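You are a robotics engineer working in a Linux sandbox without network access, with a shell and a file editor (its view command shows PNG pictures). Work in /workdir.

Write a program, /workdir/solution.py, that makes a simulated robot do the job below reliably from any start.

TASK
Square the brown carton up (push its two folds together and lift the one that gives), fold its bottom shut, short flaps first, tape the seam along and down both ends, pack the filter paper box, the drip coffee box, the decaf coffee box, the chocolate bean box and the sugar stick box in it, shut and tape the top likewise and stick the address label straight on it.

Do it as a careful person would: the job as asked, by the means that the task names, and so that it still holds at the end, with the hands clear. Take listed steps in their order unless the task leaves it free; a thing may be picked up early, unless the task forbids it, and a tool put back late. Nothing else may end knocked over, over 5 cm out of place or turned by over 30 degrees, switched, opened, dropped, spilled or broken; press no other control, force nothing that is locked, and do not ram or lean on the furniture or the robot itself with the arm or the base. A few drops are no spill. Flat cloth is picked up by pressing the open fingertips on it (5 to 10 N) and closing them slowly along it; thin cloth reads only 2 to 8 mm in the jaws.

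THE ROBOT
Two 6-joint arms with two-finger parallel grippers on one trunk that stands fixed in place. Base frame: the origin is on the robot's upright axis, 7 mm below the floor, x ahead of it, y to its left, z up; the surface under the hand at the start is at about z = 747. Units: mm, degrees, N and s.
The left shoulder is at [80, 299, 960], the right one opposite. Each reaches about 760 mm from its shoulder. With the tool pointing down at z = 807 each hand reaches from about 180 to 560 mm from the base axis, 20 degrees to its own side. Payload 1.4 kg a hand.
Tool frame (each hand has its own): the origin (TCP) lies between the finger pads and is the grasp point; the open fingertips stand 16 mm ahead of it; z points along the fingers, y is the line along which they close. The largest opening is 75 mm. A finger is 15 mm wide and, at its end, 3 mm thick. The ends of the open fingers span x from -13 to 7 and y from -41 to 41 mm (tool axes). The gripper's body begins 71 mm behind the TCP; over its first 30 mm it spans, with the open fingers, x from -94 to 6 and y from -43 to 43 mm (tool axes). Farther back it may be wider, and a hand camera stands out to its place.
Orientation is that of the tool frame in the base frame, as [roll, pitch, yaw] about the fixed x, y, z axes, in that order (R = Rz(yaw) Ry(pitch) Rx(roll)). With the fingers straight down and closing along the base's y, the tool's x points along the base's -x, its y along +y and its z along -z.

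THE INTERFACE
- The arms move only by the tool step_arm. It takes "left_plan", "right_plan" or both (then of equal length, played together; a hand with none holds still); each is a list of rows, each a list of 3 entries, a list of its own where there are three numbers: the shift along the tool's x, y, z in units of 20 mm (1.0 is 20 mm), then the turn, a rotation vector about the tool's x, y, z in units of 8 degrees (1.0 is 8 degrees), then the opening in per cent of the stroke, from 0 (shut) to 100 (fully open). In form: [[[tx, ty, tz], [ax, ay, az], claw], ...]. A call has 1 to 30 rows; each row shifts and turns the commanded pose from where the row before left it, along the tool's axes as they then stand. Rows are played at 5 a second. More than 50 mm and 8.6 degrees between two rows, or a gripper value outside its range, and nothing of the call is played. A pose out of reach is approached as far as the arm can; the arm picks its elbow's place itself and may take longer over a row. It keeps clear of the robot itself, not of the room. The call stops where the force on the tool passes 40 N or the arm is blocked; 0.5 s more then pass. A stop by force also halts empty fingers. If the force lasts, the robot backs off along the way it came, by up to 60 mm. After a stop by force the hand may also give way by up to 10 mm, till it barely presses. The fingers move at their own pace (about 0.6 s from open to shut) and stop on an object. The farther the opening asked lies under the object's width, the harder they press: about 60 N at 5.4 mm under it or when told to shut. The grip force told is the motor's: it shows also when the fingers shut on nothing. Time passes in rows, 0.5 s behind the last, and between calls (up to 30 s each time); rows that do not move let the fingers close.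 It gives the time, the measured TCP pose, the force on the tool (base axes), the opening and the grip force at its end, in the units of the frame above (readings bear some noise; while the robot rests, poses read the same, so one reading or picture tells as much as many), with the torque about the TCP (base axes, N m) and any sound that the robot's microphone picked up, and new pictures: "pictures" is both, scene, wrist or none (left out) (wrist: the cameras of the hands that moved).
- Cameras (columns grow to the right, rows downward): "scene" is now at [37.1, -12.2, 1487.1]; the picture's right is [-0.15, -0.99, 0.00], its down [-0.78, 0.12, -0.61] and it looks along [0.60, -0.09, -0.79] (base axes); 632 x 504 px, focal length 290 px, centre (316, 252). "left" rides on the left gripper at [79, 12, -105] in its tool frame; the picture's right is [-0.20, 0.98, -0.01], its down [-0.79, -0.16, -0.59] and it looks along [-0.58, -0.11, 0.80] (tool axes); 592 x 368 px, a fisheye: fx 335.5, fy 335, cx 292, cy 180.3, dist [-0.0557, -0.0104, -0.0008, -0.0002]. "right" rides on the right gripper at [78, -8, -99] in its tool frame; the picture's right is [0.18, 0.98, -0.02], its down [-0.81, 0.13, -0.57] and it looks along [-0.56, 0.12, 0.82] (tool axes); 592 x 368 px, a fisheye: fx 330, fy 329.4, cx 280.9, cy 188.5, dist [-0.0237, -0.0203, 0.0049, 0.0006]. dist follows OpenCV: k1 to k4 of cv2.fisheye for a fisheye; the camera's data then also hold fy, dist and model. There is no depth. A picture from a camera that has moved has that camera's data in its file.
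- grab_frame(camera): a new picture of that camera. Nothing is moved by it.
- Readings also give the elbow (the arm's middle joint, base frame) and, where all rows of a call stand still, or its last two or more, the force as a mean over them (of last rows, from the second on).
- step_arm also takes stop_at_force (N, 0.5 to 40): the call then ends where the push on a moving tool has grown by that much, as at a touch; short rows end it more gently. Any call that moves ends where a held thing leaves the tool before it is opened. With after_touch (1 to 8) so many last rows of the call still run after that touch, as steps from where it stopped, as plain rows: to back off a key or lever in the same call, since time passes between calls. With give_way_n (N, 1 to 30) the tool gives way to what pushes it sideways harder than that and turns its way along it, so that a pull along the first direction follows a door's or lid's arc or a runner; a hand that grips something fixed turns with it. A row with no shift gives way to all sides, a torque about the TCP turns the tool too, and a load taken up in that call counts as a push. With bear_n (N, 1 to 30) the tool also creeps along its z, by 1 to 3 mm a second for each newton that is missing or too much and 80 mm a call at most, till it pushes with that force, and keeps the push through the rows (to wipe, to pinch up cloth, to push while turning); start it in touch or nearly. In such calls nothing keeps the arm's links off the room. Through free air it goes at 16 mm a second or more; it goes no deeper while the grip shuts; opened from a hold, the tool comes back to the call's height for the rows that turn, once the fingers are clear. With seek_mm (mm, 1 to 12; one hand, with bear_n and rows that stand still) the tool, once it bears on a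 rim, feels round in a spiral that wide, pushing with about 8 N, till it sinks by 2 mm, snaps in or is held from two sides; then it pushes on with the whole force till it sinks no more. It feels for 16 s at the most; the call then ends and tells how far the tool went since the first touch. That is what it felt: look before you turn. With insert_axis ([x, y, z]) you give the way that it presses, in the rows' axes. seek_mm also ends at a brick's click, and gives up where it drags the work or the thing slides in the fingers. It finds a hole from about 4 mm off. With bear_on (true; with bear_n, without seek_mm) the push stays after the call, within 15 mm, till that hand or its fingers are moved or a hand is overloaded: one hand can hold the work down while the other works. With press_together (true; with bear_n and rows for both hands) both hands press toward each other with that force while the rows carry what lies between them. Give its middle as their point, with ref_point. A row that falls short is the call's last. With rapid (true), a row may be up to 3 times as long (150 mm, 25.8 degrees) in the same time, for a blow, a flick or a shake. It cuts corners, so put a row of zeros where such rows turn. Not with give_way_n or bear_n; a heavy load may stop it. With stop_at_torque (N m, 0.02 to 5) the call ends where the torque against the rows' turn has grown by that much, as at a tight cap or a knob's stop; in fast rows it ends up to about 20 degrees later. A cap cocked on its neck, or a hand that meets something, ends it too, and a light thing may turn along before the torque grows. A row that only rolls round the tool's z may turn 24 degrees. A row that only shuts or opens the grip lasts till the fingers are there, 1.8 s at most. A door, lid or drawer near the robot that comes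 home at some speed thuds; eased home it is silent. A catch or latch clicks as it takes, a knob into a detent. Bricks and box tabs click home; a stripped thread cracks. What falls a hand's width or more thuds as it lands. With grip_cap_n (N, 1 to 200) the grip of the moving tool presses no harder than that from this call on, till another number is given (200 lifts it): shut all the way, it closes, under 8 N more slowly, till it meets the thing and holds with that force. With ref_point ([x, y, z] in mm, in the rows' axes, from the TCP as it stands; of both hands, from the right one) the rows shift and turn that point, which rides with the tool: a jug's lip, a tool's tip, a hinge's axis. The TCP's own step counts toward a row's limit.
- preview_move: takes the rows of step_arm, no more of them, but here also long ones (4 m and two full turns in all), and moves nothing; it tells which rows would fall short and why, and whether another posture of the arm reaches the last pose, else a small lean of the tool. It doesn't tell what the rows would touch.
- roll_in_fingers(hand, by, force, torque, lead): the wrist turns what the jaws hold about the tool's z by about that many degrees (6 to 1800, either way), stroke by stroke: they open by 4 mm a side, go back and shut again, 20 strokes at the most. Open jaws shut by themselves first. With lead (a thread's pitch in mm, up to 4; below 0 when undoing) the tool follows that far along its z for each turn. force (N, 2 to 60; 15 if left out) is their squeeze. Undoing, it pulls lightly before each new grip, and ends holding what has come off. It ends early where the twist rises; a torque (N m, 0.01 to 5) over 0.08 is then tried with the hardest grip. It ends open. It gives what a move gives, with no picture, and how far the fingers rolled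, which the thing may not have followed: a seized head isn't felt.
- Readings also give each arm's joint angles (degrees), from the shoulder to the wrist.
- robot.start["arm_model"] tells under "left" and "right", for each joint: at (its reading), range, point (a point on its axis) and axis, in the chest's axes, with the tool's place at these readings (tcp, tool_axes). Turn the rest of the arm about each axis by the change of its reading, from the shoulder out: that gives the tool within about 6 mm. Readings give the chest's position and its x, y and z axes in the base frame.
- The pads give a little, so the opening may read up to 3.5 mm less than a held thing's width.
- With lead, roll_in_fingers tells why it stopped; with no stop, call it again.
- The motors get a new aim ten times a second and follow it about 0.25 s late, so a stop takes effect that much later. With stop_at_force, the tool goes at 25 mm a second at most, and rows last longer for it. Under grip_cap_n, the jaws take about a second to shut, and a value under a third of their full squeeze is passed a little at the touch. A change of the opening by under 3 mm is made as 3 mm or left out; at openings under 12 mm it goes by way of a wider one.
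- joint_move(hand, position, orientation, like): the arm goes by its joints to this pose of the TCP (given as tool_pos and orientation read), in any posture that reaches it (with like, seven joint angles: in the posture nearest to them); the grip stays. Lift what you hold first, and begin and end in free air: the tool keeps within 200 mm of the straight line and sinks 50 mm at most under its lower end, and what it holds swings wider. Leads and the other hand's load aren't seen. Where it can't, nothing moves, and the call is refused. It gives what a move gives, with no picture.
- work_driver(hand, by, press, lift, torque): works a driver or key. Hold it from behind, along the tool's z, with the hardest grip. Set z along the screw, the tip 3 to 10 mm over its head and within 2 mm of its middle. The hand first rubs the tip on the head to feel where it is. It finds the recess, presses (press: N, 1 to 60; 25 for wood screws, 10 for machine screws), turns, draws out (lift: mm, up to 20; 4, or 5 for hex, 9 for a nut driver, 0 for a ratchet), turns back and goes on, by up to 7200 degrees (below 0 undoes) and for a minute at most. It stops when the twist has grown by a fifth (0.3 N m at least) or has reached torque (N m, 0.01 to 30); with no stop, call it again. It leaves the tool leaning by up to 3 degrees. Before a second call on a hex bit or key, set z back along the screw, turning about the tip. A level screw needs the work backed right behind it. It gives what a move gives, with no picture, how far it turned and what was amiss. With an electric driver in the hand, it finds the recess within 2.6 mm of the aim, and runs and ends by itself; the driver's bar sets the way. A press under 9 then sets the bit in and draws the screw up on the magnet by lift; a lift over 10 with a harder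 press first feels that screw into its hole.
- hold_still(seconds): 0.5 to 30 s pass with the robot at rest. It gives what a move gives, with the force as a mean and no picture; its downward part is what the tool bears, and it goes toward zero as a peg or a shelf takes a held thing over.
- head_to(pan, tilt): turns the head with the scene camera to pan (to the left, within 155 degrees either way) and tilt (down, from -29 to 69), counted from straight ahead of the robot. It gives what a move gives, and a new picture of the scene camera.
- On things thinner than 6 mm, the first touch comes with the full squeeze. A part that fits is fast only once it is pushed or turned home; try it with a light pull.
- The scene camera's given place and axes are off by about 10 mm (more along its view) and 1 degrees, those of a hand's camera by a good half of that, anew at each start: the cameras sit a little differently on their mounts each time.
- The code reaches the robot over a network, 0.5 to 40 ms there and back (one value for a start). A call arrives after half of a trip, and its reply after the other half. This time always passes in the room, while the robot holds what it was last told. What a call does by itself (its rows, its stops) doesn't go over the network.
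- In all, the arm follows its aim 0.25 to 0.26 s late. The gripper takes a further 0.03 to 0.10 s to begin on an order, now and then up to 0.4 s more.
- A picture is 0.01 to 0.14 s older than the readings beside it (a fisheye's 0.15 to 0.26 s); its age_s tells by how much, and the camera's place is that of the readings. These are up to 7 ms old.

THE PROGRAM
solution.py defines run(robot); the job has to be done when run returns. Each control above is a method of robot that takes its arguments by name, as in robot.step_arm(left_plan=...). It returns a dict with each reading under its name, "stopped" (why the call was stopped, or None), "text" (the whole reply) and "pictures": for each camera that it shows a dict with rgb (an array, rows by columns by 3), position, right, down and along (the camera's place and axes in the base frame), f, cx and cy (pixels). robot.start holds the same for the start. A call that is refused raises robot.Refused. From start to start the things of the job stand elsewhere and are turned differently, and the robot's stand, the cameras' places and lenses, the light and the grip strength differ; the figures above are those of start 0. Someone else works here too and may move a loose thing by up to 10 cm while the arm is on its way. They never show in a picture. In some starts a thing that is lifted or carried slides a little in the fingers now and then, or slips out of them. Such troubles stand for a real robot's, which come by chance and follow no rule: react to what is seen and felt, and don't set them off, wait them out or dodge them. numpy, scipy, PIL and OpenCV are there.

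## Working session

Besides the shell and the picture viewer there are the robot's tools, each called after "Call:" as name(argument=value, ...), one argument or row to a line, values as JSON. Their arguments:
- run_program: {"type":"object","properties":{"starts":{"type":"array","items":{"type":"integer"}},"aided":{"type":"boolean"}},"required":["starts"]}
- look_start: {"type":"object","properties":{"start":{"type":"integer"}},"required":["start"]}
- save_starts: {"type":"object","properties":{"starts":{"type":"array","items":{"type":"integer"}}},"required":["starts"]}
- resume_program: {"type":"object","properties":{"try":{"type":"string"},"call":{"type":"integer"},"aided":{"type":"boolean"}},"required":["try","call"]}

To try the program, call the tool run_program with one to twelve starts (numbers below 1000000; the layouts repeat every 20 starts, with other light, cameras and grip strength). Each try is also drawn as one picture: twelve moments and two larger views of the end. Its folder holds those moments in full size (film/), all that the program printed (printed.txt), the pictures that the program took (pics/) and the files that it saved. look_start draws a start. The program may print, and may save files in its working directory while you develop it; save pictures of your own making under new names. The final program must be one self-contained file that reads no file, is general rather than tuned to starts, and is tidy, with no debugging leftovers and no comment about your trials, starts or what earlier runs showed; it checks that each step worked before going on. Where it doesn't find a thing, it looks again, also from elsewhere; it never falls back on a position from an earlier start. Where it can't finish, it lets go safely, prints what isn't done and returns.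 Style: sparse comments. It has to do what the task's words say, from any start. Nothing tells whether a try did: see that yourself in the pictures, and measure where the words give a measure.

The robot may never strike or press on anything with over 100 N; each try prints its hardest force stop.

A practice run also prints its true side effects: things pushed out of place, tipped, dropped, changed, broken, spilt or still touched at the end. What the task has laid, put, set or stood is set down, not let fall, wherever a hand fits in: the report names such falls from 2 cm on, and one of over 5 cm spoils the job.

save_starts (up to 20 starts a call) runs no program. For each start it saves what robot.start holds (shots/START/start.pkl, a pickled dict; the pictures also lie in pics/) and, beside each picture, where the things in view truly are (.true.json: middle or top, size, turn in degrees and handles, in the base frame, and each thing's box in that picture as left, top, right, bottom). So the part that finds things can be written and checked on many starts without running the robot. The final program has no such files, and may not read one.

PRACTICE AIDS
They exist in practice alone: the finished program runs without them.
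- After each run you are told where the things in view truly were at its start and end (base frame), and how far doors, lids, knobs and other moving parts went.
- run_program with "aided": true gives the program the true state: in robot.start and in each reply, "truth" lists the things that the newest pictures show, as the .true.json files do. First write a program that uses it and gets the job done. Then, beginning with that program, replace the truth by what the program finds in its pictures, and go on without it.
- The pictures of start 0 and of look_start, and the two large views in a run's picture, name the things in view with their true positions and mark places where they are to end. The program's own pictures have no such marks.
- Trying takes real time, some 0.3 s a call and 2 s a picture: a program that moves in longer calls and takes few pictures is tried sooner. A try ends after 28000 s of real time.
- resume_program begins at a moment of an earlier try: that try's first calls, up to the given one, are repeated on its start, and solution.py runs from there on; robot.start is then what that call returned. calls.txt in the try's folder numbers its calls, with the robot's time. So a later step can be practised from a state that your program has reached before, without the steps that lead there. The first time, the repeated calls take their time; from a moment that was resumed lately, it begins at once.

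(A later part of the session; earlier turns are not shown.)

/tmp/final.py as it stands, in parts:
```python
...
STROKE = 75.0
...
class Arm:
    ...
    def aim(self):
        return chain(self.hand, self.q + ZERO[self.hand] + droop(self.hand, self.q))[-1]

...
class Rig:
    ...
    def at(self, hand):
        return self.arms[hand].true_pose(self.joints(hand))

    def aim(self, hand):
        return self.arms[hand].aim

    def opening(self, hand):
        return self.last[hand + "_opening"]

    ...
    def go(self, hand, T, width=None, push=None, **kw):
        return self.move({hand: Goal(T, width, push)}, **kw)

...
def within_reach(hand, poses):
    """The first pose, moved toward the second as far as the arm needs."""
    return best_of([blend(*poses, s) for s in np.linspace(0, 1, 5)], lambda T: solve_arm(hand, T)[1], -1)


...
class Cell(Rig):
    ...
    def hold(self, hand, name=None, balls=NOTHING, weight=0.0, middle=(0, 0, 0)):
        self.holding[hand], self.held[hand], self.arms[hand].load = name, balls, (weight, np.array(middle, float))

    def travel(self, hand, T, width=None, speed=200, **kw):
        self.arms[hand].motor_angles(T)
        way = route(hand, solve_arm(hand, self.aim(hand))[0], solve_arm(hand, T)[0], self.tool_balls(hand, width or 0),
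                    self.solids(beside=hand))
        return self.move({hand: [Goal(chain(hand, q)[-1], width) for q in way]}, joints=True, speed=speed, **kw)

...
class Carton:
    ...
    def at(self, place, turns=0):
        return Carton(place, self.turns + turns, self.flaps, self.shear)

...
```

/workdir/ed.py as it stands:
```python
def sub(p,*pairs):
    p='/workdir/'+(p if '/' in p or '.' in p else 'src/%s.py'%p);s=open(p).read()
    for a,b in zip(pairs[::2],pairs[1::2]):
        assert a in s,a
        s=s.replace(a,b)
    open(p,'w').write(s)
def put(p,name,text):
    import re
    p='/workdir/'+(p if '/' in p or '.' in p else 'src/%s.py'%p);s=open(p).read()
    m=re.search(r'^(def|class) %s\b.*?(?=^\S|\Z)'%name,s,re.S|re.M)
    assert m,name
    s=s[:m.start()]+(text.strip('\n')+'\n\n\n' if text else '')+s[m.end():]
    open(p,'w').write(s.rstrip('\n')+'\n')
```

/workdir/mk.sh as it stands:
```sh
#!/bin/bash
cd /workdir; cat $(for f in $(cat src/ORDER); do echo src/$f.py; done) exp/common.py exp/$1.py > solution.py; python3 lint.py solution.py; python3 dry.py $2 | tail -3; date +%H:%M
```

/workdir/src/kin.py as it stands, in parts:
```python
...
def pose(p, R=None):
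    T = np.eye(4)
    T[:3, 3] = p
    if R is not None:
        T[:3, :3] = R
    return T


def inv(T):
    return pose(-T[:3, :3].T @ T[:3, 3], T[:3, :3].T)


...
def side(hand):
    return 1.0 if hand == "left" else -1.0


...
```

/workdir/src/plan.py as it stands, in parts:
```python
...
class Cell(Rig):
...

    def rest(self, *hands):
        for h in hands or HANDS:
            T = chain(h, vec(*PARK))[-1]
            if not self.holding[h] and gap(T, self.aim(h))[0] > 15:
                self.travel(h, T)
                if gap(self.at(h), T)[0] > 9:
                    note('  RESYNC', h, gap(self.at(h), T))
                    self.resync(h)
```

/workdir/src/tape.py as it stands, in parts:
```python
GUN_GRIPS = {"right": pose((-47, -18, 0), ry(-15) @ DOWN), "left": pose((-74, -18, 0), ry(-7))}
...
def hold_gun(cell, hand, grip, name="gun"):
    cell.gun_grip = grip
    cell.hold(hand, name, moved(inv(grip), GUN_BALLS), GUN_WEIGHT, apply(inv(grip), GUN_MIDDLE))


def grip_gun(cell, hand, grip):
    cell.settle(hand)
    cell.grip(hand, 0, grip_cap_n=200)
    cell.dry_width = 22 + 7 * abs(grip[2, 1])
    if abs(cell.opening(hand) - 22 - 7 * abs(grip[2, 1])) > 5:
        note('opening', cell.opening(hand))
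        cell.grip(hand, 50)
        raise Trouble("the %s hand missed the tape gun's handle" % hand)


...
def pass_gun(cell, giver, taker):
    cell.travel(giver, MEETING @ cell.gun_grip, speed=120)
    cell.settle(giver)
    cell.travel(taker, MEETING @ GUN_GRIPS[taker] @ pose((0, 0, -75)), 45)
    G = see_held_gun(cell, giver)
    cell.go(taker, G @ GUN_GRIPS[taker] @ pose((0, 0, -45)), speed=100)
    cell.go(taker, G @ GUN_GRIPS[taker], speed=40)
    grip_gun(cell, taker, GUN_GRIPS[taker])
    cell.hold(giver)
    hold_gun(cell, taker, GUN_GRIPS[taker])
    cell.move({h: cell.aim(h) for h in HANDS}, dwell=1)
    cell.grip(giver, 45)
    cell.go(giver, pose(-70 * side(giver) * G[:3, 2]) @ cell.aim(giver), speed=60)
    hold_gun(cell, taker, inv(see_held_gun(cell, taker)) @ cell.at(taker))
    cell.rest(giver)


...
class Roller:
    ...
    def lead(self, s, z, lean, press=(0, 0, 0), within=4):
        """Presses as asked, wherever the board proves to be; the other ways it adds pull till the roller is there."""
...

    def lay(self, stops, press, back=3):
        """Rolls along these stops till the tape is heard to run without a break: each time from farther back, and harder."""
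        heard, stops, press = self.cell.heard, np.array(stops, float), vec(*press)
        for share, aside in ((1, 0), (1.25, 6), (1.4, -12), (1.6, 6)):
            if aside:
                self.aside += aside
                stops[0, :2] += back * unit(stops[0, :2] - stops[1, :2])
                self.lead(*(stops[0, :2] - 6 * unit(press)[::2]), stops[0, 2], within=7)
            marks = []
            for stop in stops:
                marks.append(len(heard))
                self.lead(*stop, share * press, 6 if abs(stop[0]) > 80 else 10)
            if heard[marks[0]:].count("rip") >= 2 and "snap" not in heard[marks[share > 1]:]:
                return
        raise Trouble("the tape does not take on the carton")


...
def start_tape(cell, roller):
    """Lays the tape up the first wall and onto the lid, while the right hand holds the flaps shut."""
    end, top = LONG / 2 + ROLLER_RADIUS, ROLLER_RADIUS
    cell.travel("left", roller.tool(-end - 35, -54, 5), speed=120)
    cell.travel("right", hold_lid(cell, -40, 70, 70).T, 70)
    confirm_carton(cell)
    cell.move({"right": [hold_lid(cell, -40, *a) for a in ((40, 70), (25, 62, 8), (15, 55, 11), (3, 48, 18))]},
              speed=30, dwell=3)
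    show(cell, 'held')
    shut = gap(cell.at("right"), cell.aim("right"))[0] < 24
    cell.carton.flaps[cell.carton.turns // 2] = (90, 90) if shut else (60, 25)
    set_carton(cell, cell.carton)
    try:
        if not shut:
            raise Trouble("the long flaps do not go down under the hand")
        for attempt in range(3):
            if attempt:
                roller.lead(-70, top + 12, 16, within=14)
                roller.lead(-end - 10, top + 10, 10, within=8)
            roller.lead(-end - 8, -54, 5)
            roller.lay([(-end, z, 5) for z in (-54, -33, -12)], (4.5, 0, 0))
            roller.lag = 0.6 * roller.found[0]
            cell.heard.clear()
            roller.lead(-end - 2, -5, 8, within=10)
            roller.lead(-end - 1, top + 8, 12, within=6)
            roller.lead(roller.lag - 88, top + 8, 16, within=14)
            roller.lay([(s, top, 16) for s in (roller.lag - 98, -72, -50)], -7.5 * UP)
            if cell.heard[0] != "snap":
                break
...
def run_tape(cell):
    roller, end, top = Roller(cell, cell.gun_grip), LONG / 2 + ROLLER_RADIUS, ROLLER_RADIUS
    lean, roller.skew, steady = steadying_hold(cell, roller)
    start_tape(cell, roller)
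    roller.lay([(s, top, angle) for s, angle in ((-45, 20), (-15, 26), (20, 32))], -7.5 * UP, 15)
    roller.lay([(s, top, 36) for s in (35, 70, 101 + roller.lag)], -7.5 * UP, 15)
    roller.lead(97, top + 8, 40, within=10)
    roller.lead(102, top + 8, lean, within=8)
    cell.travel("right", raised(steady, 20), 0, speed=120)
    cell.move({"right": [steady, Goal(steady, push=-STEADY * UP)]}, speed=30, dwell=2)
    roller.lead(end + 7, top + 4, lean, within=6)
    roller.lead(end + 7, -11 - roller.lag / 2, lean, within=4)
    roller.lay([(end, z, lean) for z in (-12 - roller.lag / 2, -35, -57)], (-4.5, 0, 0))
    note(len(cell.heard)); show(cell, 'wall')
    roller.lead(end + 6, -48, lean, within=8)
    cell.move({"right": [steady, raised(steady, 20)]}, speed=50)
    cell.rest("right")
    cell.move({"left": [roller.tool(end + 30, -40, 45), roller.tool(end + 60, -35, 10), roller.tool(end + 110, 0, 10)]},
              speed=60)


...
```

```bash
cd /workdir && cat > e1.py <<'E'
exec(open('/workdir/ed.py').read())
sub('tape','def lay(self, stops, press, back=3):','def lay(self, stops, press, back=3, first=0, last=3):',
'''"""Rolls along these stops till the tape is heard to run without a break: each time from farther back, and harder."""''',
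'''"""Rolls along these stops till the tape is heard to run, with no snap on the stretches from first to last.

        Half way down a wall the strip from the carton's other end may begin, and a snap there is no fault."""''',
'''            marks = []
            for stop in stops:
                marks.append(len(heard))
                self.lead(*stop, share * press, 6 if abs(stop[0]) > 80 else 10)
''','''            marks = [len(heard)]
            for stop in stops:
                self.lead(*stop, share * press, 6 if abs(stop[0]) > 80 else 10)
                marks.append(len(heard))
''','''heard[marks[share > 1]:]:
                return
''','''heard[marks[first]:marks[last]]:
                return
            first = max(first, 1)
''','(-54, -33, -12)], (4.5, 0, 0))','(-52, -33, -12)], (4.5, 0, 0), first=2)','-35, -57)], (-4.5, 0, 0))','-35, -56)], (-4.5, 0, 0), last=2)',
'-end - 8, -54','-end - 8, -52','-end - 35, -54','-end - 35, -52')
E
python3 e1.py; W=150 ./lg 083 303 9 9 | grep -vE 'heard|^(held|wall) t' | cut -c1-150; echo; W=170 ./lg 083 309 9 9 | grep -B3 'fell short'; for s in 315 604; do echo == $s; W=150 ./lg 083 $s 9 9 | grep -vE 'snap|^(held|wall) t' | grep -B4 -A5 'left the' | cut -c1-150; done
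```

```text
STEP 9 tape the top call 676 t 1257 15:38 cpu 165
carton@677 3 [460 107] 7 off [-2 0] 0 shear 0 [59 55] err [-2 -3] 0
moved t=1276 l[472 229 838] e[0 -5 3] F[0 7 0] o0 r[469 -27 835] e[12 -5 -1] F[2 -7 -1] o0 C[564 104 794] y-89 t90 bbf=90 btf=52 bw=90 ftf=51 ltf=87 r
carton@692 3 [484 97] 0 off [6 -8] 3 shear 0 [59 55] err [-2 -2] -1
 gun [479 -182 770] -2 [0 0 1] right 15 0
 gun hover [-2 -2 0]
 held [-2.1 -2.6 0.6 -2.5 -0.2 -0.8] 0.96
 held [-1.6 -2.1 4.8 -2.7 1.6 -1.8] 0.99
steady 43 80-6 [4.6 -28 -21.6 55.5 30.3 10.9]
TROUBLE the tape does not take on the carton tape_seam:2775 run_tape:2161 start_tape:2140 lay:2073
 held [0 0.7 1.3 -0.1 1.1 0.7] 1.0
 held [2.5 -2.5 -6.2 -3.7 -0.2 -1.7] 0.96
carton@779 3 [486 96] 0 off [2 -1] -1 shear 0 [90 90] err [0 -2] 0
moved t=1455 l[472 231 833] e[-1 -3 -2] F[0 6 0] o0 r[465 -23 841] e[7 -1 5] F[2 -11 0] o0 C[559 104 794] y-91 t90 btf=52 bw=90 ftf=52 ltf=87 rtf=87 
carton@794 3 [482 101] -2 off [4 -4] 1 shear 0 [90 90] err [1 -1] -1
 gun [482 -179 770] -4 [0 0 1] right 15 0
 gun hover [-3 -1 0]
 held [13.7 -3 10.8 -0.6 -2.8 -0.3] 0.97
opening 45.6
TROUBLE the left hand missed the tape gun's handle tape_seam:2774 pass_gun:1988 grip_gun:1897
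TROUBLE the left arm finds no free way free_hands:2800 rest:846 travel:838 route:771
TROUBLE the left arm finds no free way free_hands:2800 rest:846 travel:838 route:771
TROUBLE the left arm finds no free way free_hands:2800 rest:846 travel:838 route:771
TROUBLE the left arm finds no free way free_hands:2800 rest:846 travel:838 route:771
GAVE UP

 !call 819 heard: snap
 !call 820 left hand out of reach, : row 2 (row 2: joint 4 at its end (1 is at the shoulder); short by 11.0 mm and 3.0 degrees)
 !call 821 heard: snap
TROUBLE an arm fell short of its goal tape_seam:2775 run_tape:2161 start_tape:2140 lay:2070
== 315
 held [9.4 -3.5 -3.6 -2.2 -1.9 -2.7] 0.96
carton@958 3 [478 100] -5 off [0 -4] 0 shear 0 [90 90] err [-1 3] 0
 gun [525 -227 775] 11 [0 0 1] right 15 0
 gun hover [0 -3 0]
 !call 968 stopped in row 8 (right hand): the held thing left the tool; the commanded pose is now the heard: thud
TROUBLE stopped in row 8 (right hand): the held thing left the tool tape_seam:2774 pass_gun:1982 travel:840 move:378
carton@972 3 [478 100] -5 off [0 0] 0 shear 0 [90 90] err [-1 3] 0
 gun [561 -99 776] -14 [0 0 1] right 15 0
 gun hover [0 0 0]
 !call 981 stopped in row 8 (right hand): the held thing left the tool; the commanded pose is now the
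TROUBLE stopped in row 8 (right hand): the held thing left the tool free_hands:2803 take_gun:1976 pick_gun:1929 go:381
carton@985 3 [478 100] -5 off [0 0] 0 shear 0 [90 90] err [-1 3] 0
 gun [561 -114 775] -19 [0 0 1] right 15 0
 gun hover [0 -1 0]
GAVE UP
== 604
moved t=1216 l[471 231 829] e[-1 -3 0] F[-2 9 0] o0 r[468 -25 833] e[10 -2 4] F[0 -9 -1] o0 C[566 100 789] y-89 t90 bbf=90 btf=52 bw=89 ftf=52 ltf=88 
carton@685 3 [486 98] 0 off [8 -7] 3 shear 0 [59 55] err [-3 1] 0
 gun [474 -203 764] -11 [0 0 1] right 15 0
 gun hover [-2 -1 0]
 !call 694 stopped in row 4 (right hand): the held thing left the tool; the commanded pose is now the
TROUBLE stopped in row 4 (right hand): the held thing left the tool tape_seam:2772 take_gun:1976 pick_gun:1929 go:381
carton@699 3 [486 98] 0 off [-1 0] 0 shear 0 [59 55] err [-3 1] 0
 gun [478 -205 763] -15 [0 0 1] right 15 0
 gun hover [0 1 0]
carton@719 3 [487 98] 0 off [1 0] 0 shear 0 [59 55] err [-2 1] 0
moved t=1294 l[482 234 831] e[9 0 2] F[0 8 0] o0 r[454 -18 834] e[-5 4 4] F[0 -11 1] o0 C[557 97 789] y-95 t90 bbf=90 btf=52 bw=89 ftf=52 ltf=88 rbf=9
```

```bash
cd /workdir && sed -n 60,130p src/plan.py; W=150 ./lg 083 607 9 10 | grep -vE 'snap|^(held|wall) t' | sed -n '7,40p' | cut -c1-150; grep -h '^  held' runs/083_*/log.txt | tr -d '[]' | awk '{printf "%d,%d,%d ",$2,$3,$4}' | cut -c1-1800
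```

```text
def arm_balls(hand, q, tool_balls, whole=False):
    shoulder, elbow, wrist, knuckle, T = chain(hand, q)
    plane = rz(-side(hand) * q[0])
    motor = knuckle + 0.15 * (wrist - knuckle) - np.outer((52, 76), plane @ ry(q[1] + q[2] + q[3])[:, 0])
    fore = wrist + np.outer((0, 0.2, 0.4, 0.6, 0.8), elbow - 60 * plane @ ry(q[1] + q[2])[:, 0] - wrist)
    upper = elbow + np.outer((0, 0.25, 0.5, 0.72, 0.94, 1.15), shoulder - elbow)
    links = np.column_stack([np.vstack([motor, fore, upper]), (34, 34, 38, 35, 35, 44, 48, 50, 44, 44, 46, 46, 46)])
    return np.vstack([moved(T, tool_balls), links if whole else links[:-3]])


def ease(hand, T, tool_balls, solids):
    """How far (mm) a pose is from the joints' limits, from the solids and from the arm's own root."""
    q, margin = solve_arm(hand, T)
    if margin < 0:
        return margin - 100
    balls = arm_balls(hand, q, tool_balls, whole=True)
    return min(3 * margin, solids.room(balls[:-3]), Solids([], balls[-6:]).room(balls[:len(tool_balls)]))


def search(score, low, high, enough=np.inf, samples=300, seeds=()):
    """The best score within the bounds, and where: random samples, then hill climbing from the best."""
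    dice = np.random.default_rng(0)
    low, high = np.array(low, float), np.array(high, float)
    starts = [np.array(s, float) for s in seeds] + list(dice.uniform(low, high, (samples, len(low))))
    found = []
    for best, v in sorted(((score(v), v) for v in starts), key=lambda o: -o[0])[:4]:
        for step in 0.15 * np.geomspace(1, 0.05, 40 * len(low)):
            if best >= enough:
                return best, v
            u = np.clip(v + dice.normal(0, step * (high - low)) * (dice.random(len(low)) < 0.6), low, high)
            value = score(u)
            if value > best:
                best, v = value, u
        found.append((best, v))
    return max(found, key=lambda o: o[0])


def best_of(options, score, enough):
    """The first option that scores enough, else the best one."""
    tried = []
    for option in options:
        tried.append((score(option), option))
        if tried[-1][0] >= enough:
            break
    return max(tried, key=lambda o: o[0])[1]


def within_reach(hand, poses):
    """The first pose, moved toward the second as far as the arm needs."""
    return best_of([blend(*poses, s) for s in np.linspace(0, 1, 5)], lambda T: solve_arm(hand, T)[1], -1)


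def route(hand, a, b, tool_balls, solids, margin=25):
    """Joint-space way from a to b that keeps clear; near its ends it may be as tight as they are."""
    ends = [(chain(hand, q)[-1], solids.room(arm_balls(hand, q, tool_balls)) - 2) for q in (a, b)]
    weights = vec(1.3, 1.3, 1, 0.8, 0.7, 0.6)

    def free(p, q):
        n = 2 + int(np.abs((q - p) * weights).max() / 2.5)
        for s in sorted(np.linspace(0, 1, n), key=lambda s: abs(s - 0.5)):
            T = chain(hand, p + s * (q - p))[-1]
            need = min([margin] + [c + 0.15 * np.dot(gap(T, E), (1, 2)) for E, c in ends])
            balls = arm_balls(hand, p + s * (q - p), tool_balls, whole=True)
            if solids.room(balls[:-3]) < need or Solids([], balls[-6:]).room(balls[:len(tool_balls)]) < 0:
                return False
        return True

    if free(a, b):
        return [b]
    for lift, share in itertools.product((5, 30, 60, 100), (0.5, 0.3, 0.7, 0.1, 0.9)):
        T, places = chain(hand, a + share * (b - a))[-1], np.array([E[:3, 3] for E, _ in ends])
 held [1.3 -3 -0.5 -1.4 -1.8 -1.8] 0.94
 held [9 0.2 4.9 -1.7 1.3 -2.9] 0.98
steady 37 75-6 [3.3 -56.3 -52 40 28.1 17.6]
 tight 33 run_tape:2168 lead:2046 move:378
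 tight 28 lay:2070 lead:2046 move:378
12
TROUBLE TEST DROP 2 tape_seam:2775 run_tape:2175 move:378 play2:3010
carton@831 3 [490 114] -3 off [3 16] -3 shear 0 [90 90] err [1 -1] 0
 gun [357 -35 785] -23 [0.4 -0.9 0] left -147 -20
 gun plan right right 8 [-60 5 0 -13 -25 562 -166 -49]
 gun plan right left 1 [-60 9 0 -10 25 390 -95 -159]
 gun hover [0 0 9]
opening 34.5
TROUBLE the right hand missed the tape gun's handle free_hands:2803 take_gun:1977 shift_gun:1964 pick_gun:1925
carton@842 3 [490 114] -3 off [0 0] 0 shear 0 [90 90] err [1 -1] 0
 gun [359 -34 783] -25 [0.4 -0.9 0] left -147 -20
 gun plan right right 8 [-60 -1 0 -14 -24 570 -177 -53]
 gun plan right left 1 [-77 30 0 13 24 388 -95 200]
 gun hover [0 0 7]
opening 34.5
TROUBLE the right hand missed the tape gun's handle free_hands:2803 take_gun:1977 shift_gun:1964 pick_gun:1925
carton@855 3 [490 114] -3 off [0 0] 0 shear 0 [90 90] err [1 -1] 0
 gun [358 -35 785] -25 [0.4 -0.9 0] left -147 -20
 gun plan right right 8 [-66 19 1 8 -23 579 -152 -51]
 gun plan right left 2 [-74 23 0 -4 22 389 -95 200]
 gun hover [0 0 5]
 gun [585 -49 759] 2 [0 0 1] right 13 10
 gun hover [0 1 0]
carton@894 3 [534 216] -9 off [39 105] -6 shear 0 [90 90] err [1 0] -1
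moved t=1727 l[447 225 819] e[-22 -8 -5] F[-1 11 -2] o0 r[471 -26 830] e[13 -4 7] F[3 -9 -1] o0 C[557 108 783] y-84 t90 btf=90 bw=89 ftf=90 ltf=90 rtf
carton@909 3 [482 97] 3 off [3 -7] 6 shear 0 [90 90] err [-1 1] -1
moved t=1755 l[462 233 826] e[-10 -1 2] F[0 8 1] o0 r[462 -22 829] e[4 1 5] F[2 -11 0] o0 C[556 107 783] y-89 t90 btf=90 bw=89 ftf=90 ltf=90 rtf=90 
carton@924 3 [481 103] 0 off [2 -2] 3 shear 0 [90 90] err [0 0] 0
 gun [562 -145 760] -26 [0 0 1] right 15 0
0,-1,0 3,-1,2 -4,2,0 7,-2,-3 8,-3,-2 0,0,3 -3,0,0 4,-4,-1 2,-2,0 1,-1,1 -7,2,0 7,-3,0 3,-1,0 -3,-1,3 -1,0,-1 5,-2,-1 5,-2,-4 1,0,2 -6,0,0 5,-4,0 0,-2,-3 0,-1,0 -3,0,0 4,-3,-1 0,-1,-1 1,0,4 1,-1,0 2,-2,0 0,-1,-2 1,-3,4 0,0,0 -1,-3,-4 0,-1,-1 0,-1,2 -2,-1,0 2,-3,-1 0,-1,0 2,-2,2 0,0,0 2,-2,-3 1,0,0 0,-3,1 1,0,0 0,-2,-2 3,-3,1 0,-2,2 0,0,1 4,-2,-4 7,-2,0 1,-1,3 9,0,3 8,-2,-5 -2,-2,0 -1,-2,4 0,0,1 2,-2,-6 13,-3,10 2,-4,-2 -2,0,2 -7,2,-2 10,-1,0 3,-5,0 -1,-1,3 -8,1,0 6,-1,-2 3,-4,0 2,-1,4 -8,1,0 7,-2,-2 0,-3,-1 -2,0,4 -9,0,-1 12,-4,-1 5,-4,0 -3,-2,0 0,1,-1 6,-2,-2 2,-3,0 -2,-1,2 -4,1,0 8,-3,-1 6,-2,1 0,0,3 -2,0,0 3,-2,-3 0,-2,-3 1,0,0 -2,2,0 4,-1,-3 0,0,0 0,2,1 0,-1,0 4,-2,-1 -1,-3,-3 -4,0,1 -1,0,0 4,-3,-3 0,-2,-1 2,0,3 -1,0,0 3,-1,-5 3,-2,0 -1,0,1 -2,0,0 6,-2,-6 2,-3,-2 2,0,3 -4,1,0 9,-1,-1 4,-2,-2 0,1,0 0,-2,1 4,-2,-4 2,-2,0 1,-1,1 -5,1,0 6,-2,-2 0,-1,-1 1,0,1 -4,1,0 8,-2,0 2,-2,-2 -1,-2,2 -2,3,0 5,-2,0 3,-2,0 -3,0,0 -7,0,1 9,-2,-1 4,-2,0 -1,0,0 4,0,0 8,-3,0 0,-1,-3 -5,0,1 0,0,0 4,-2,-3 2,-1,-2 0,0,1 2,1,0 2,-2,-2 -1,-1,-2 5,-2,0 3,0,0 9,-3,-3 4,-3,1 -2,0,1 -2,0,0 1,-1,-1 2,-3,0 0,2,2 2,-2,0 4,-2,-2 1,-3,0 1,0,3 0,-1,1 3,-1,-2 1,-3,0 0,0,1 1,0,0 5,-2,-2 1,0,0 2,0,2 -2,-1,1 9,-1,-3 1,-2,0 6,0,1 0,0,0 1,-1,0 3,-2,-1 -2,1,3 2,-1,1 1,0,0 0,0,0 1,-2,-3 -4,0,4 3,-2,0 3,-1,0 0,0,2 -1,0,1 4,-2,-4 2,-1,-1 0,-1,2 0,1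,0 5,-1,-3 3,-2,0 0,0,1 -1,0,1 1,-1,-2 1,-1,0 0,0,0 -1,0,0 5,-1,-3 4,0,1 2,0,3 -5,0,0 7,-1,-1 2,-2,0 -1,-1,2 0,2,-1 4,-3,0 0,-1,-2 1,-2,3 0,2,0 4,-1,-1 1,-2,0 -4,0,0 1,0,0 1,-2,-1 -2,0,-1 2,-1,0 5,1,-2 4,-1,-1 1,-3,0 0,0,2 0,0,0 6,-4,-3 0,-3,0 1,0,2 -3,0,0 11,-4,-3 1,-3,0 9,0,4 2,-2,0 2,0,2 -3,0,1 5,-3,-4 0,-2,4 0,-4,3 0,1,-3 0,1,-3 -1,-3,-2 2,0,4 -3,1,0 6,-3,-3 1,-4,0 -1,1,4 1,0,0 4,-4,-4 1,-3,0 0,1,4 -2,0,0 6,-4,-3 1,-3,0 0,1,2 -4,0,0 6,-4,-3 -1,-3,-1 2,1,4 0,0,0 2,-3,
```

```bash
cd /workdir && cat > e1.py <<'E'
exec(open('/workdir/ed.py').read())
sub('tape','''    cell.go(taker, G @ GUN_GRIPS[taker] @ pose((0, 0, -45)), speed=100)
    cell.go(taker, G @ GUN_GRIPS[taker], speed=40)
    grip_gun(cell, taker, GUN_GRIPS[taker])
    cell.hold(giver)
    hold_gun(cell, taker, GUN_GRIPS[taker])
''','''    apart = side(taker) * (inv(G) @ cell.at(giver) - GUN_GRIPS[taker])[0, 3]
    grip = pose((side(taker) * min(0, apart - 23), 0, 0)) @ GUN_GRIPS[taker]
    cell.go(taker, G @ grip @ pose((0, 0, -45)), speed=100)
    cell.go(taker, G @ grip, speed=40)
    grip_gun(cell, taker, grip)
    cell.hold(giver)
    hold_gun(cell, taker, grip)
''','''        cell.grip(hand, 50)
''','''        cell.grip(hand, np.clip(cell.opening(hand) + 15, 50, STROKE))
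        cell.back_off(hand)
''')
sub('plan','''                self.travel(h, T)
''','''                try:
                    self.travel(h, T)
                except Trouble:
                    self.back_off(h)
                    raise
''','''    def rest(self''','''    def back_off(self, hand):
        self.go(hand, within_reach(hand, [self.aim(hand) @ pose((0, 0, -60)), self.aim(hand)]), speed=60)

    def rest(self''')
E
python3 e1.py; for s in 300 301 303 306 309 312 315 318 602 604 607 613; do echo "== $s $(W=110 ./lg 083 $s 0 8 | grep -E 'TROUBLE|close|^ *(err|none) |RESYNC|tight|thud|gun plan|opening' | sed -E 's/ [a-z_]+:[0-9]+//g; s/ +/ /g' | cut -c1-80 | tr '\n' '|')"; done;  grep -hE '^long ' runs/083_*/log.txt | grep -oE 'e\[[^]]*\]' | tr -d 'e' | tr '\n' ' '
```

```text
== 300  tight 32|
== 301  close sugar 0.79| err 59 [2 2] 0 30.0| err 62 [2 1] 0 30.0|
== 303 TROUBLE stopped in row 4 (left hand): the held thing left the tool|
== 306 TROUBLE stopped in row 5 (left hand): the held thing left the tool|TROUBLE the decaf is not where it was| tight 32| tight 31| tight 32| tight 25| tight 24| tight 24|TROUBLE stopped in row 19 (left hand): the held thing left the tool m| close sugar 0.79| err 583 [6 0] -3 30.0| err 586 [1 4] 0 30.0|
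== 309  tight 33|
== 312 TROUBLE the drip is not where it was|
== 315 
== 318  close drip 0.8| err 431 [-2 0] 3 40.0| err 434 [0 -1] 1 40.0| close drip 0.79| err 457 [-2 0] 3 40.0| err 460 [0 -1] 0 40.0|
== 602  !call 311 heard: thud|TROUBLE TEST DROP 2 play2:3010| gun plan left right 11 [-55 14 1 -11 -2 369 -67 20]| gun plan right right 10 [-57 12 0 1 7 468 -129 -43]|
== 604 TROUBLE TEST DROP 4|
== 607 TROUBLE TEST DROP 7|TROUBLE the filter is not where it was|
== 613  !call 273 heard: thud|TROUBLE TEST DROP 5| gun plan left right 1 [-66 26 0 -23 -13 365 -209 -156]| gun plan left left 8 [-62 -3 0 -19 28 359 -181 0]| gun plan right right 10 [-75 -18 0 2 -15 518 -114 -22]| gun plan right left 4 [-70 -31 -1 1 8 475 -145 20]|
[1 2 -1] [1 -1 1] [3 2 0] [-4 0 1] [3 -1 1] [3 -1 2] [6 -3 1] [3 -1 2] [5 1 2] [9 -4 1] [9 -1 1] [9 -5 1] [4 1 0] [7 -1 1] [7 1 1] [0 1 1] [1 0 -1] [1 1 2] [4 1 -1] [0 0 2] [1 1 0] [1 -2 2] [6 -1 0] [0 -1 2] [3 0 0] [1 -1 1] [6 1 1] [-2 0 1] [2 3 1] [1 1 1] [5 2 1] [2 1 1] [1 1 -1] [0 0 0] [-1 -1 -1] [0 2 0] [3 1 0] [0 1 2] [3 -2 0] [0 1 2] [3 4 0] [0 1 2] [-1 2 0] [1 0 2] [-1 2 0] [3 1 2] [2 1 0] [4 1 3] 
```

```bash
cd /workdir && ./mk.sh full 1; cp -r src old/src_084
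```

```text
STEP 11 END call 414
STEP 11 END call 414
dry ok
16:11
```

Call:
run_program(
  starts=[305,308,310,311,314,316,317,319,320,322,324,333],
  aided=true,
)

```text
start 305: the program ran to its end; ended at 1661 s after 906 calls; force stops 0; side effects: none; picture: runs/084_start305/film.png
truly, at the start (base frame, mm): brown carton middle [448.0, -3.0, 732.0], turned -103.0 degrees; filter paper box middle [717.0, 216.0, 744.0], turned 69.0 degrees; brown carton inside top [405.0, 7.0, 809.0], turned -103.0 degrees; drip coffee box middle [381.0, 185.0, 750.0], turned -86.0 degrees; decaf coffee box middle [511.0, 231.0, 750.0], turned 34.0 degrees; chocolate bean box middle [672.0, 30.0, 747.0], turned 59.0 degrees; sugar stick box middle [629.0, -82.0, 745.0], turned 164.0 degrees; address label middle [453.0, -534.0, 805.0], turned -120.0 degrees; brown carton back bottom flap middle [329.0, -130.0, 741.0], turned to 0.0 degrees (shut 90.0, open 0.0); brown carton back wall middle [415.0, -149.0, 741.0], turned to 178.0 degrees (shut 90.0, open 0.0); brown carton left bottom flap middle [373.0, 50.0, 739.0], turned to 0.0 degrees (shut 90.0, open 0.0); brown carton back top flap middle [502.0, -169.0, 741.0], turned to 0.0 degrees (shut 90.0, open 0.0); brown carton front bottom flap middle [362.0, 16.0, 732.0], turned to 0.0 degrees (shut 90.0, open 0.0); brown carton left wall middle [456.0, 31.0, 739.0], turned to 2.0 degrees (shut 90.0, open 0.0); brown carton front top flap middle [535.0, -23.0, 732.0], turned to 0.0 degrees (shut 90.0, open 0.0); red tape gun middle [486.0, -361.0, 759.0], turned -12.0 degrees
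truly, at the end (base frame, mm): brown carton middle [566.0, 98.0, 783.0], turned -93.0 degrees; address label middle [462.0, 98.0, 835.0], turned -4.0 degrees; label feeder middle [481.0, -551.0, 768.0], turned -120.0 degrees; red tape gun middle [487.0, -361.0, 759.0], turned -10.0 degrees; roast sample tin middle [328.0, -820.0, 761.0], turned -97.0 degrees; slate coaster middle [509.0, 678.0, 734.0], turned -33.0 degrees; brown carton left wall middle [495.0, 216.0, 783.0], turned to 91.1 degrees (shut 90.0, open 0.0); brown carton left top flap middle [492.0, 177.0, 829.0], turned to 89.9 degrees (shut 90.0, open 0.0)
truly, parts that move: brown carton back bottom flap turns from 90 (shut) to 0 (open) degrees: 0 at the start, -1.4 to 90.6 on the way, 90 at the end; brown carton back wall turns from 90 (shut) to 0 (open) degrees: 178 at the start, 45 to 178 on the way, 88.9 at the end; brown carton left bottom flap turns from 90 (shut) to 0 (open) degrees: 0 at the start, 0 to 164.2 on the way, 89.7 at the end; brown carton back top flap turns from 90 (shut) to 0 (open) degrees: 0 at the start, 0 to 90.3 on the way, 90.2 at the end; brown carton front bottom flap turns from 90 (shut) to 0 (open) degrees: 0 at the start, -5.2 to 90.6 on the way, 90 at the end; brown carton left wall turns from 90 (shut) to 0 (open) degrees: 2 at the start, 2 to 109.5 on the way, 91.1 at the end; brown carton front top flap turns from 90 (shut) to 0 (open) degrees: 0 at the start, -0.2 to 90.3 on the way, 90.2 at the end; brown carton left top flap turns from 90 (shut) to 0 (open) degrees: 0 at the start, 0 to 111.2 on the way, 89.9 at the end
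Trouble: the filter paper box is not where it was.

start 308: the program ran to its end; ended at 1590 s after 871 calls; force stops 0; side effects: none; picture: runs/084_start308/film.png
truly, at the start (base frame, mm): filter paper box middle [658.0, 33.0, 745.0], turned 79.0 degrees; brown carton inside top [457.0, 193.0, 810.0], turned -115.0 degrees; drip coffee box middle [444.0, 505.0, 751.0], turned -165.0 degrees; decaf coffee box middle [719.0, 417.0, 751.0], turned -49.0 degrees; chocolate bean box middle [692.0, 243.0, 748.0], turned 107.0 degrees; sugar stick box middle [383.0, 409.0, 746.0], turned 69.0 degrees; address label middle [369.0, -383.0, 807.0], turned -115.0 degrees; label feeder middle [399.0, -397.0, 769.0], turned -115.0 degrees; brown carton left bottom flap middle [435.0, 242.0, 740.0], turned to 0.0 degrees (shut 90.0, open 0.0); brown carton front bottom flap middle [417.0, 211.0, 733.0], turned to 0.0 degrees (shut 90.0, open 0.0); red tape gun middle [465.0, -218.0, 760.0], turned -16.0 degrees; brown carton left wall middle [512.0, 206.0, 740.0], turned to 2.0 degrees (shut 90.0, open 0.0); brown carton back bottom flap middle [354.0, 75.0, 742.0], turned to 0.0 degrees (shut 90.0, open 0.0); brown carton right bottom flap middle [343.0, 42.0, 736.0], turned to -0.0 degrees (shut 90.0, open 0.0); brown carton back wall middle [435.0, 38.0, 742.0], turned to 178.0 degrees (shut 90.0, open 0.0); roast sample tin middle [423.0, -702.0, 762.0], turned -92.0 degrees
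truly, at the end (base frame, mm): brown carton middle [564.0, 102.0, 784.0], turned -92.0 degrees; address label middle [458.0, 100.0, 836.0], turned -3.0 degrees; label feeder middle [399.0, -397.0, 769.0], turned -115.0 degrees; roast sample tin middle [423.0, -702.0, 762.0], turned -92.0 degrees; roast sample tin middle [421.0, -777.0, 762.0], turned -92.0 degrees; red tape gun middle [465.0, -217.0, 760.0], turned -14.0 degrees; brown carton left wall middle [491.0, 218.0, 784.0], turned to 91.0 degrees (shut 90.0, open 0.0); brown carton left top flap middle [489.0, 180.0, 831.0], turned to 89.9 degrees (shut 90.0, open 0.0)
truly, parts that move: brown carton left bottom flap turns from 90 (shut) to 0 (open) degrees: 0 at the start, 0 to 166.2 on the way, 90 at the end; brown carton front bottom flap turns from 90 (shut) to 0 (open) degrees: 0 at the start, -4 to 90.7 on the way, 90 at the end; brown carton left wall turns from 90 (shut) to 0 (open) degrees: 2 at the start, 2 to 135 on the way, 91 at the end; brown carton back bottom flap turns from 90 (shut) to 0 (open) degrees: 0 at the start, -1.4 to 90.7 on the way, 90 at the end; brown carton right bottom flap turns from 90 (shut) to 0 (open) degrees: -0 at the start, -0 to 169.5 on the way, 89.7 at the end; brown carton back wall turns from 90 (shut) to 0 (open) degrees: 178 at the start, 45 to 178 on the way, 89 at the end; brown carton left top flap turns from 90 (shut) to 0 (open) degrees: 0 at the start, 0 to 109 on the way, 89.9 at the end; brown carton front top flap turns from 90 (shut) to 0 (open) degrees: 0 at the start, -0.1 to 90.3 on the way, 90.2 at the end

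start 310: the program ran to its end; ended at 1592 s after 870 calls; force stops 0; side effects: none; picture: runs/084_start310/film.png
truly, at the start (base frame, mm): brown carton middle [391.0, 27.0, 733.0], turned -94.0 degrees; filter paper box middle [277.0, 240.0, 746.0], turned 21.0 degrees; brown carton inside top [347.0, 30.0, 810.0], turned -94.0 degrees; drip coffee box middle [318.0, 398.0, 752.0], turned 101.0 degrees; decaf coffee box middle [520.0, 273.0, 752.0], turned -7.0 degrees; chocolate bean box middle [475.0, 165.0, 749.0], turned -22.0 degrees; sugar stick box middle [514.0, 363.0, 747.0], turned 55.0 degrees; address label middle [320.0, -512.0, 807.0], turned -88.0 degrees; brown carton back bottom flap middle [291.0, -116.0, 742.0], turned to 0.0 degrees (shut 90.0, open 0.0); brown carton back wall middle [380.0, -123.0, 742.0], turned to 178.0 degrees (shut 90.0, open 0.0); brown carton front bottom flap middle [303.0, 34.0, 733.0], turned to 0.0 degrees (shut 90.0, open 0.0); brown carton left bottom flap middle [309.0, 68.0, 740.0], turned to 0.0 degrees (shut 90.0, open 0.0); brown carton left wall middle [394.0, 62.0, 740.0], turned to 2.0 degrees (shut 90.0, open 0.0); brown carton back top flap middle [469.0, -129.0, 742.0], turned to 0.0 degrees (shut 90.0, open 0.0); brown carton front top flap middle [480.0, 20.0, 733.0], turned to 0.0 degrees (shut 90.0, open 0.0); brown carton left top flap middle [479.0, 55.0, 740.0], turned to 0.0 degrees (shut 90.0, open 0.0)
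truly, at the end (base frame, mm): brown carton middle [565.0, 97.0, 784.0], turned -94.0 degrees; address label middle [462.0, 99.0, 837.0], turned -5.0 degrees; label feeder middle [353.0, -510.0, 769.0], turned -88.0 degrees; red tape gun middle [381.0, -297.0, 761.0], turned -2.0 degrees; slate coaster middle [395.0, 657.0, 736.0], turned -47.0 degrees; roast sample tin middle [231.0, -794.0, 763.0], turned -96.0 degrees; riser knob middle [321.0, -800.0, 741.0], turned -96.0 degrees; brown carton left wall middle [497.0, 216.0, 784.0], turned to 91.1 degrees (shut 90.0, open 0.0); roast sample tin middle [223.0, -869.0, 763.0], turned -96.0 degrees; brown carton left top flap middle [494.0, 178.0, 831.0], turned to 89.9 degrees (shut 90.0, open 0.0)
truly, parts that move: brown carton back bottom flap turns from 90 (shut) to 0 (open) degrees: 0 at the start, 0 to 90.6 on the way, 90 at the end; brown carton back wall turns from 90 (shut) to 0 (open) degrees: 178 at the start, 50.3 to 178 on the way, 88.9 at the end; brown carton front bottom flap turns from 90 (shut) to 0 (open) degrees: 0 at the start, -3.6 to 90.6 on the way, 90.1 at the end; brown carton left bottom flap turns from 90 (shut) to 0 (open) degrees: 0 at the start, 0 to 167.3 on the way, 90 at the end; brown carton left wall turns from 90 (shut) to 0 (open) degrees: 2 at the start, 2 to 129.7 on the way, 91.1 at the end; brown carton back top flap turns from 90 (shut) to 0 (open) degrees: 0 at the start, 0 to 90.3 on the way, 90.3 at the end; brown carton front top flap turns from 90 (shut) to 0 (open) degrees: 0 at the start, -0.4 to 90.3 on the way, 90.2 at the end; brown carton left top flap turns from 90 (shut) to 0 (open) degrees: 0 at the start, 0 to 107.7 on the way, 89.9 at the end

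start 311: the program ran to its end; ended at 1586 s after 876 calls; force stops 0; side effects: none; picture: runs/084_start311/film.png
truly, at the start (base frame, mm): brown carton middle [444.0, 29.0, 733.0], turned -73.0 degrees; filter paper box middle [346.0, 245.0, 745.0], turned -111.0 degrees; brown carton inside top [401.0, 16.0, 810.0], turned -73.0 degrees; drip coffee box middle [657.0, 179.0, 751.0], turned -15.0 degrees; decaf coffee box middle [597.0, 368.0, 751.0], turned -159.0 degrees; chocolate bean box middle [488.0, 391.0, 748.0], turned 97.0 degrees; sugar stick box middle [517.0, 215.0, 746.0], turned 179.0 degrees; address label middle [537.0, -470.0, 806.0], turned -102.0 degrees; brown carton back bottom flap middle [403.0, -141.0, 742.0], turned to 0.0 degrees (shut 90.0, open 0.0); brown carton front bottom flap middle [359.0, 3.0, 733.0], turned to 0.0 degrees (shut 90.0, open 0.0); brown carton left bottom flap middle [352.0, 37.0, 740.0], turned to 0.0 degrees (shut 90.0, open 0.0); brown carton back wall middle [488.0, -114.0, 742.0], turned to 178.0 degrees (shut 90.0, open 0.0); brown carton left wall middle [434.0, 62.0, 740.0], turned to 2.0 degrees (shut 90.0, open 0.0); slate coaster middle [421.0, 711.0, 735.0], turned -52.0 degrees; brown carton back top flap middle [573.0, -88.0, 742.0], turned to 0.0 degrees (shut 90.0, open 0.0); brown carton front top flap middle [529.0, 55.0, 733.0], turned to 0.0 degrees (shut 90.0, open 0.0)
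truly, at the end (base frame, mm): brown carton middle [565.0, 106.0, 784.0], turned -90.0 degrees; slate coaster middle [421.0, 711.0, 735.0], turned -52.0 degrees; label feeder middle [570.0, -477.0, 769.0], turned -102.0 degrees; roast sample tin middle [396.0, -780.0, 762.0], turned -92.0 degrees; red tape gun middle [494.0, -291.0, 760.0], turned 5.0 degrees; brown carton left wall middle [488.0, 219.0, 784.0], turned to 91.0 degrees (shut 90.0, open 0.0); brown carton left top flap middle [487.0, 181.0, 830.0], turned to 90.0 degrees (shut 90.0, open 0.0)
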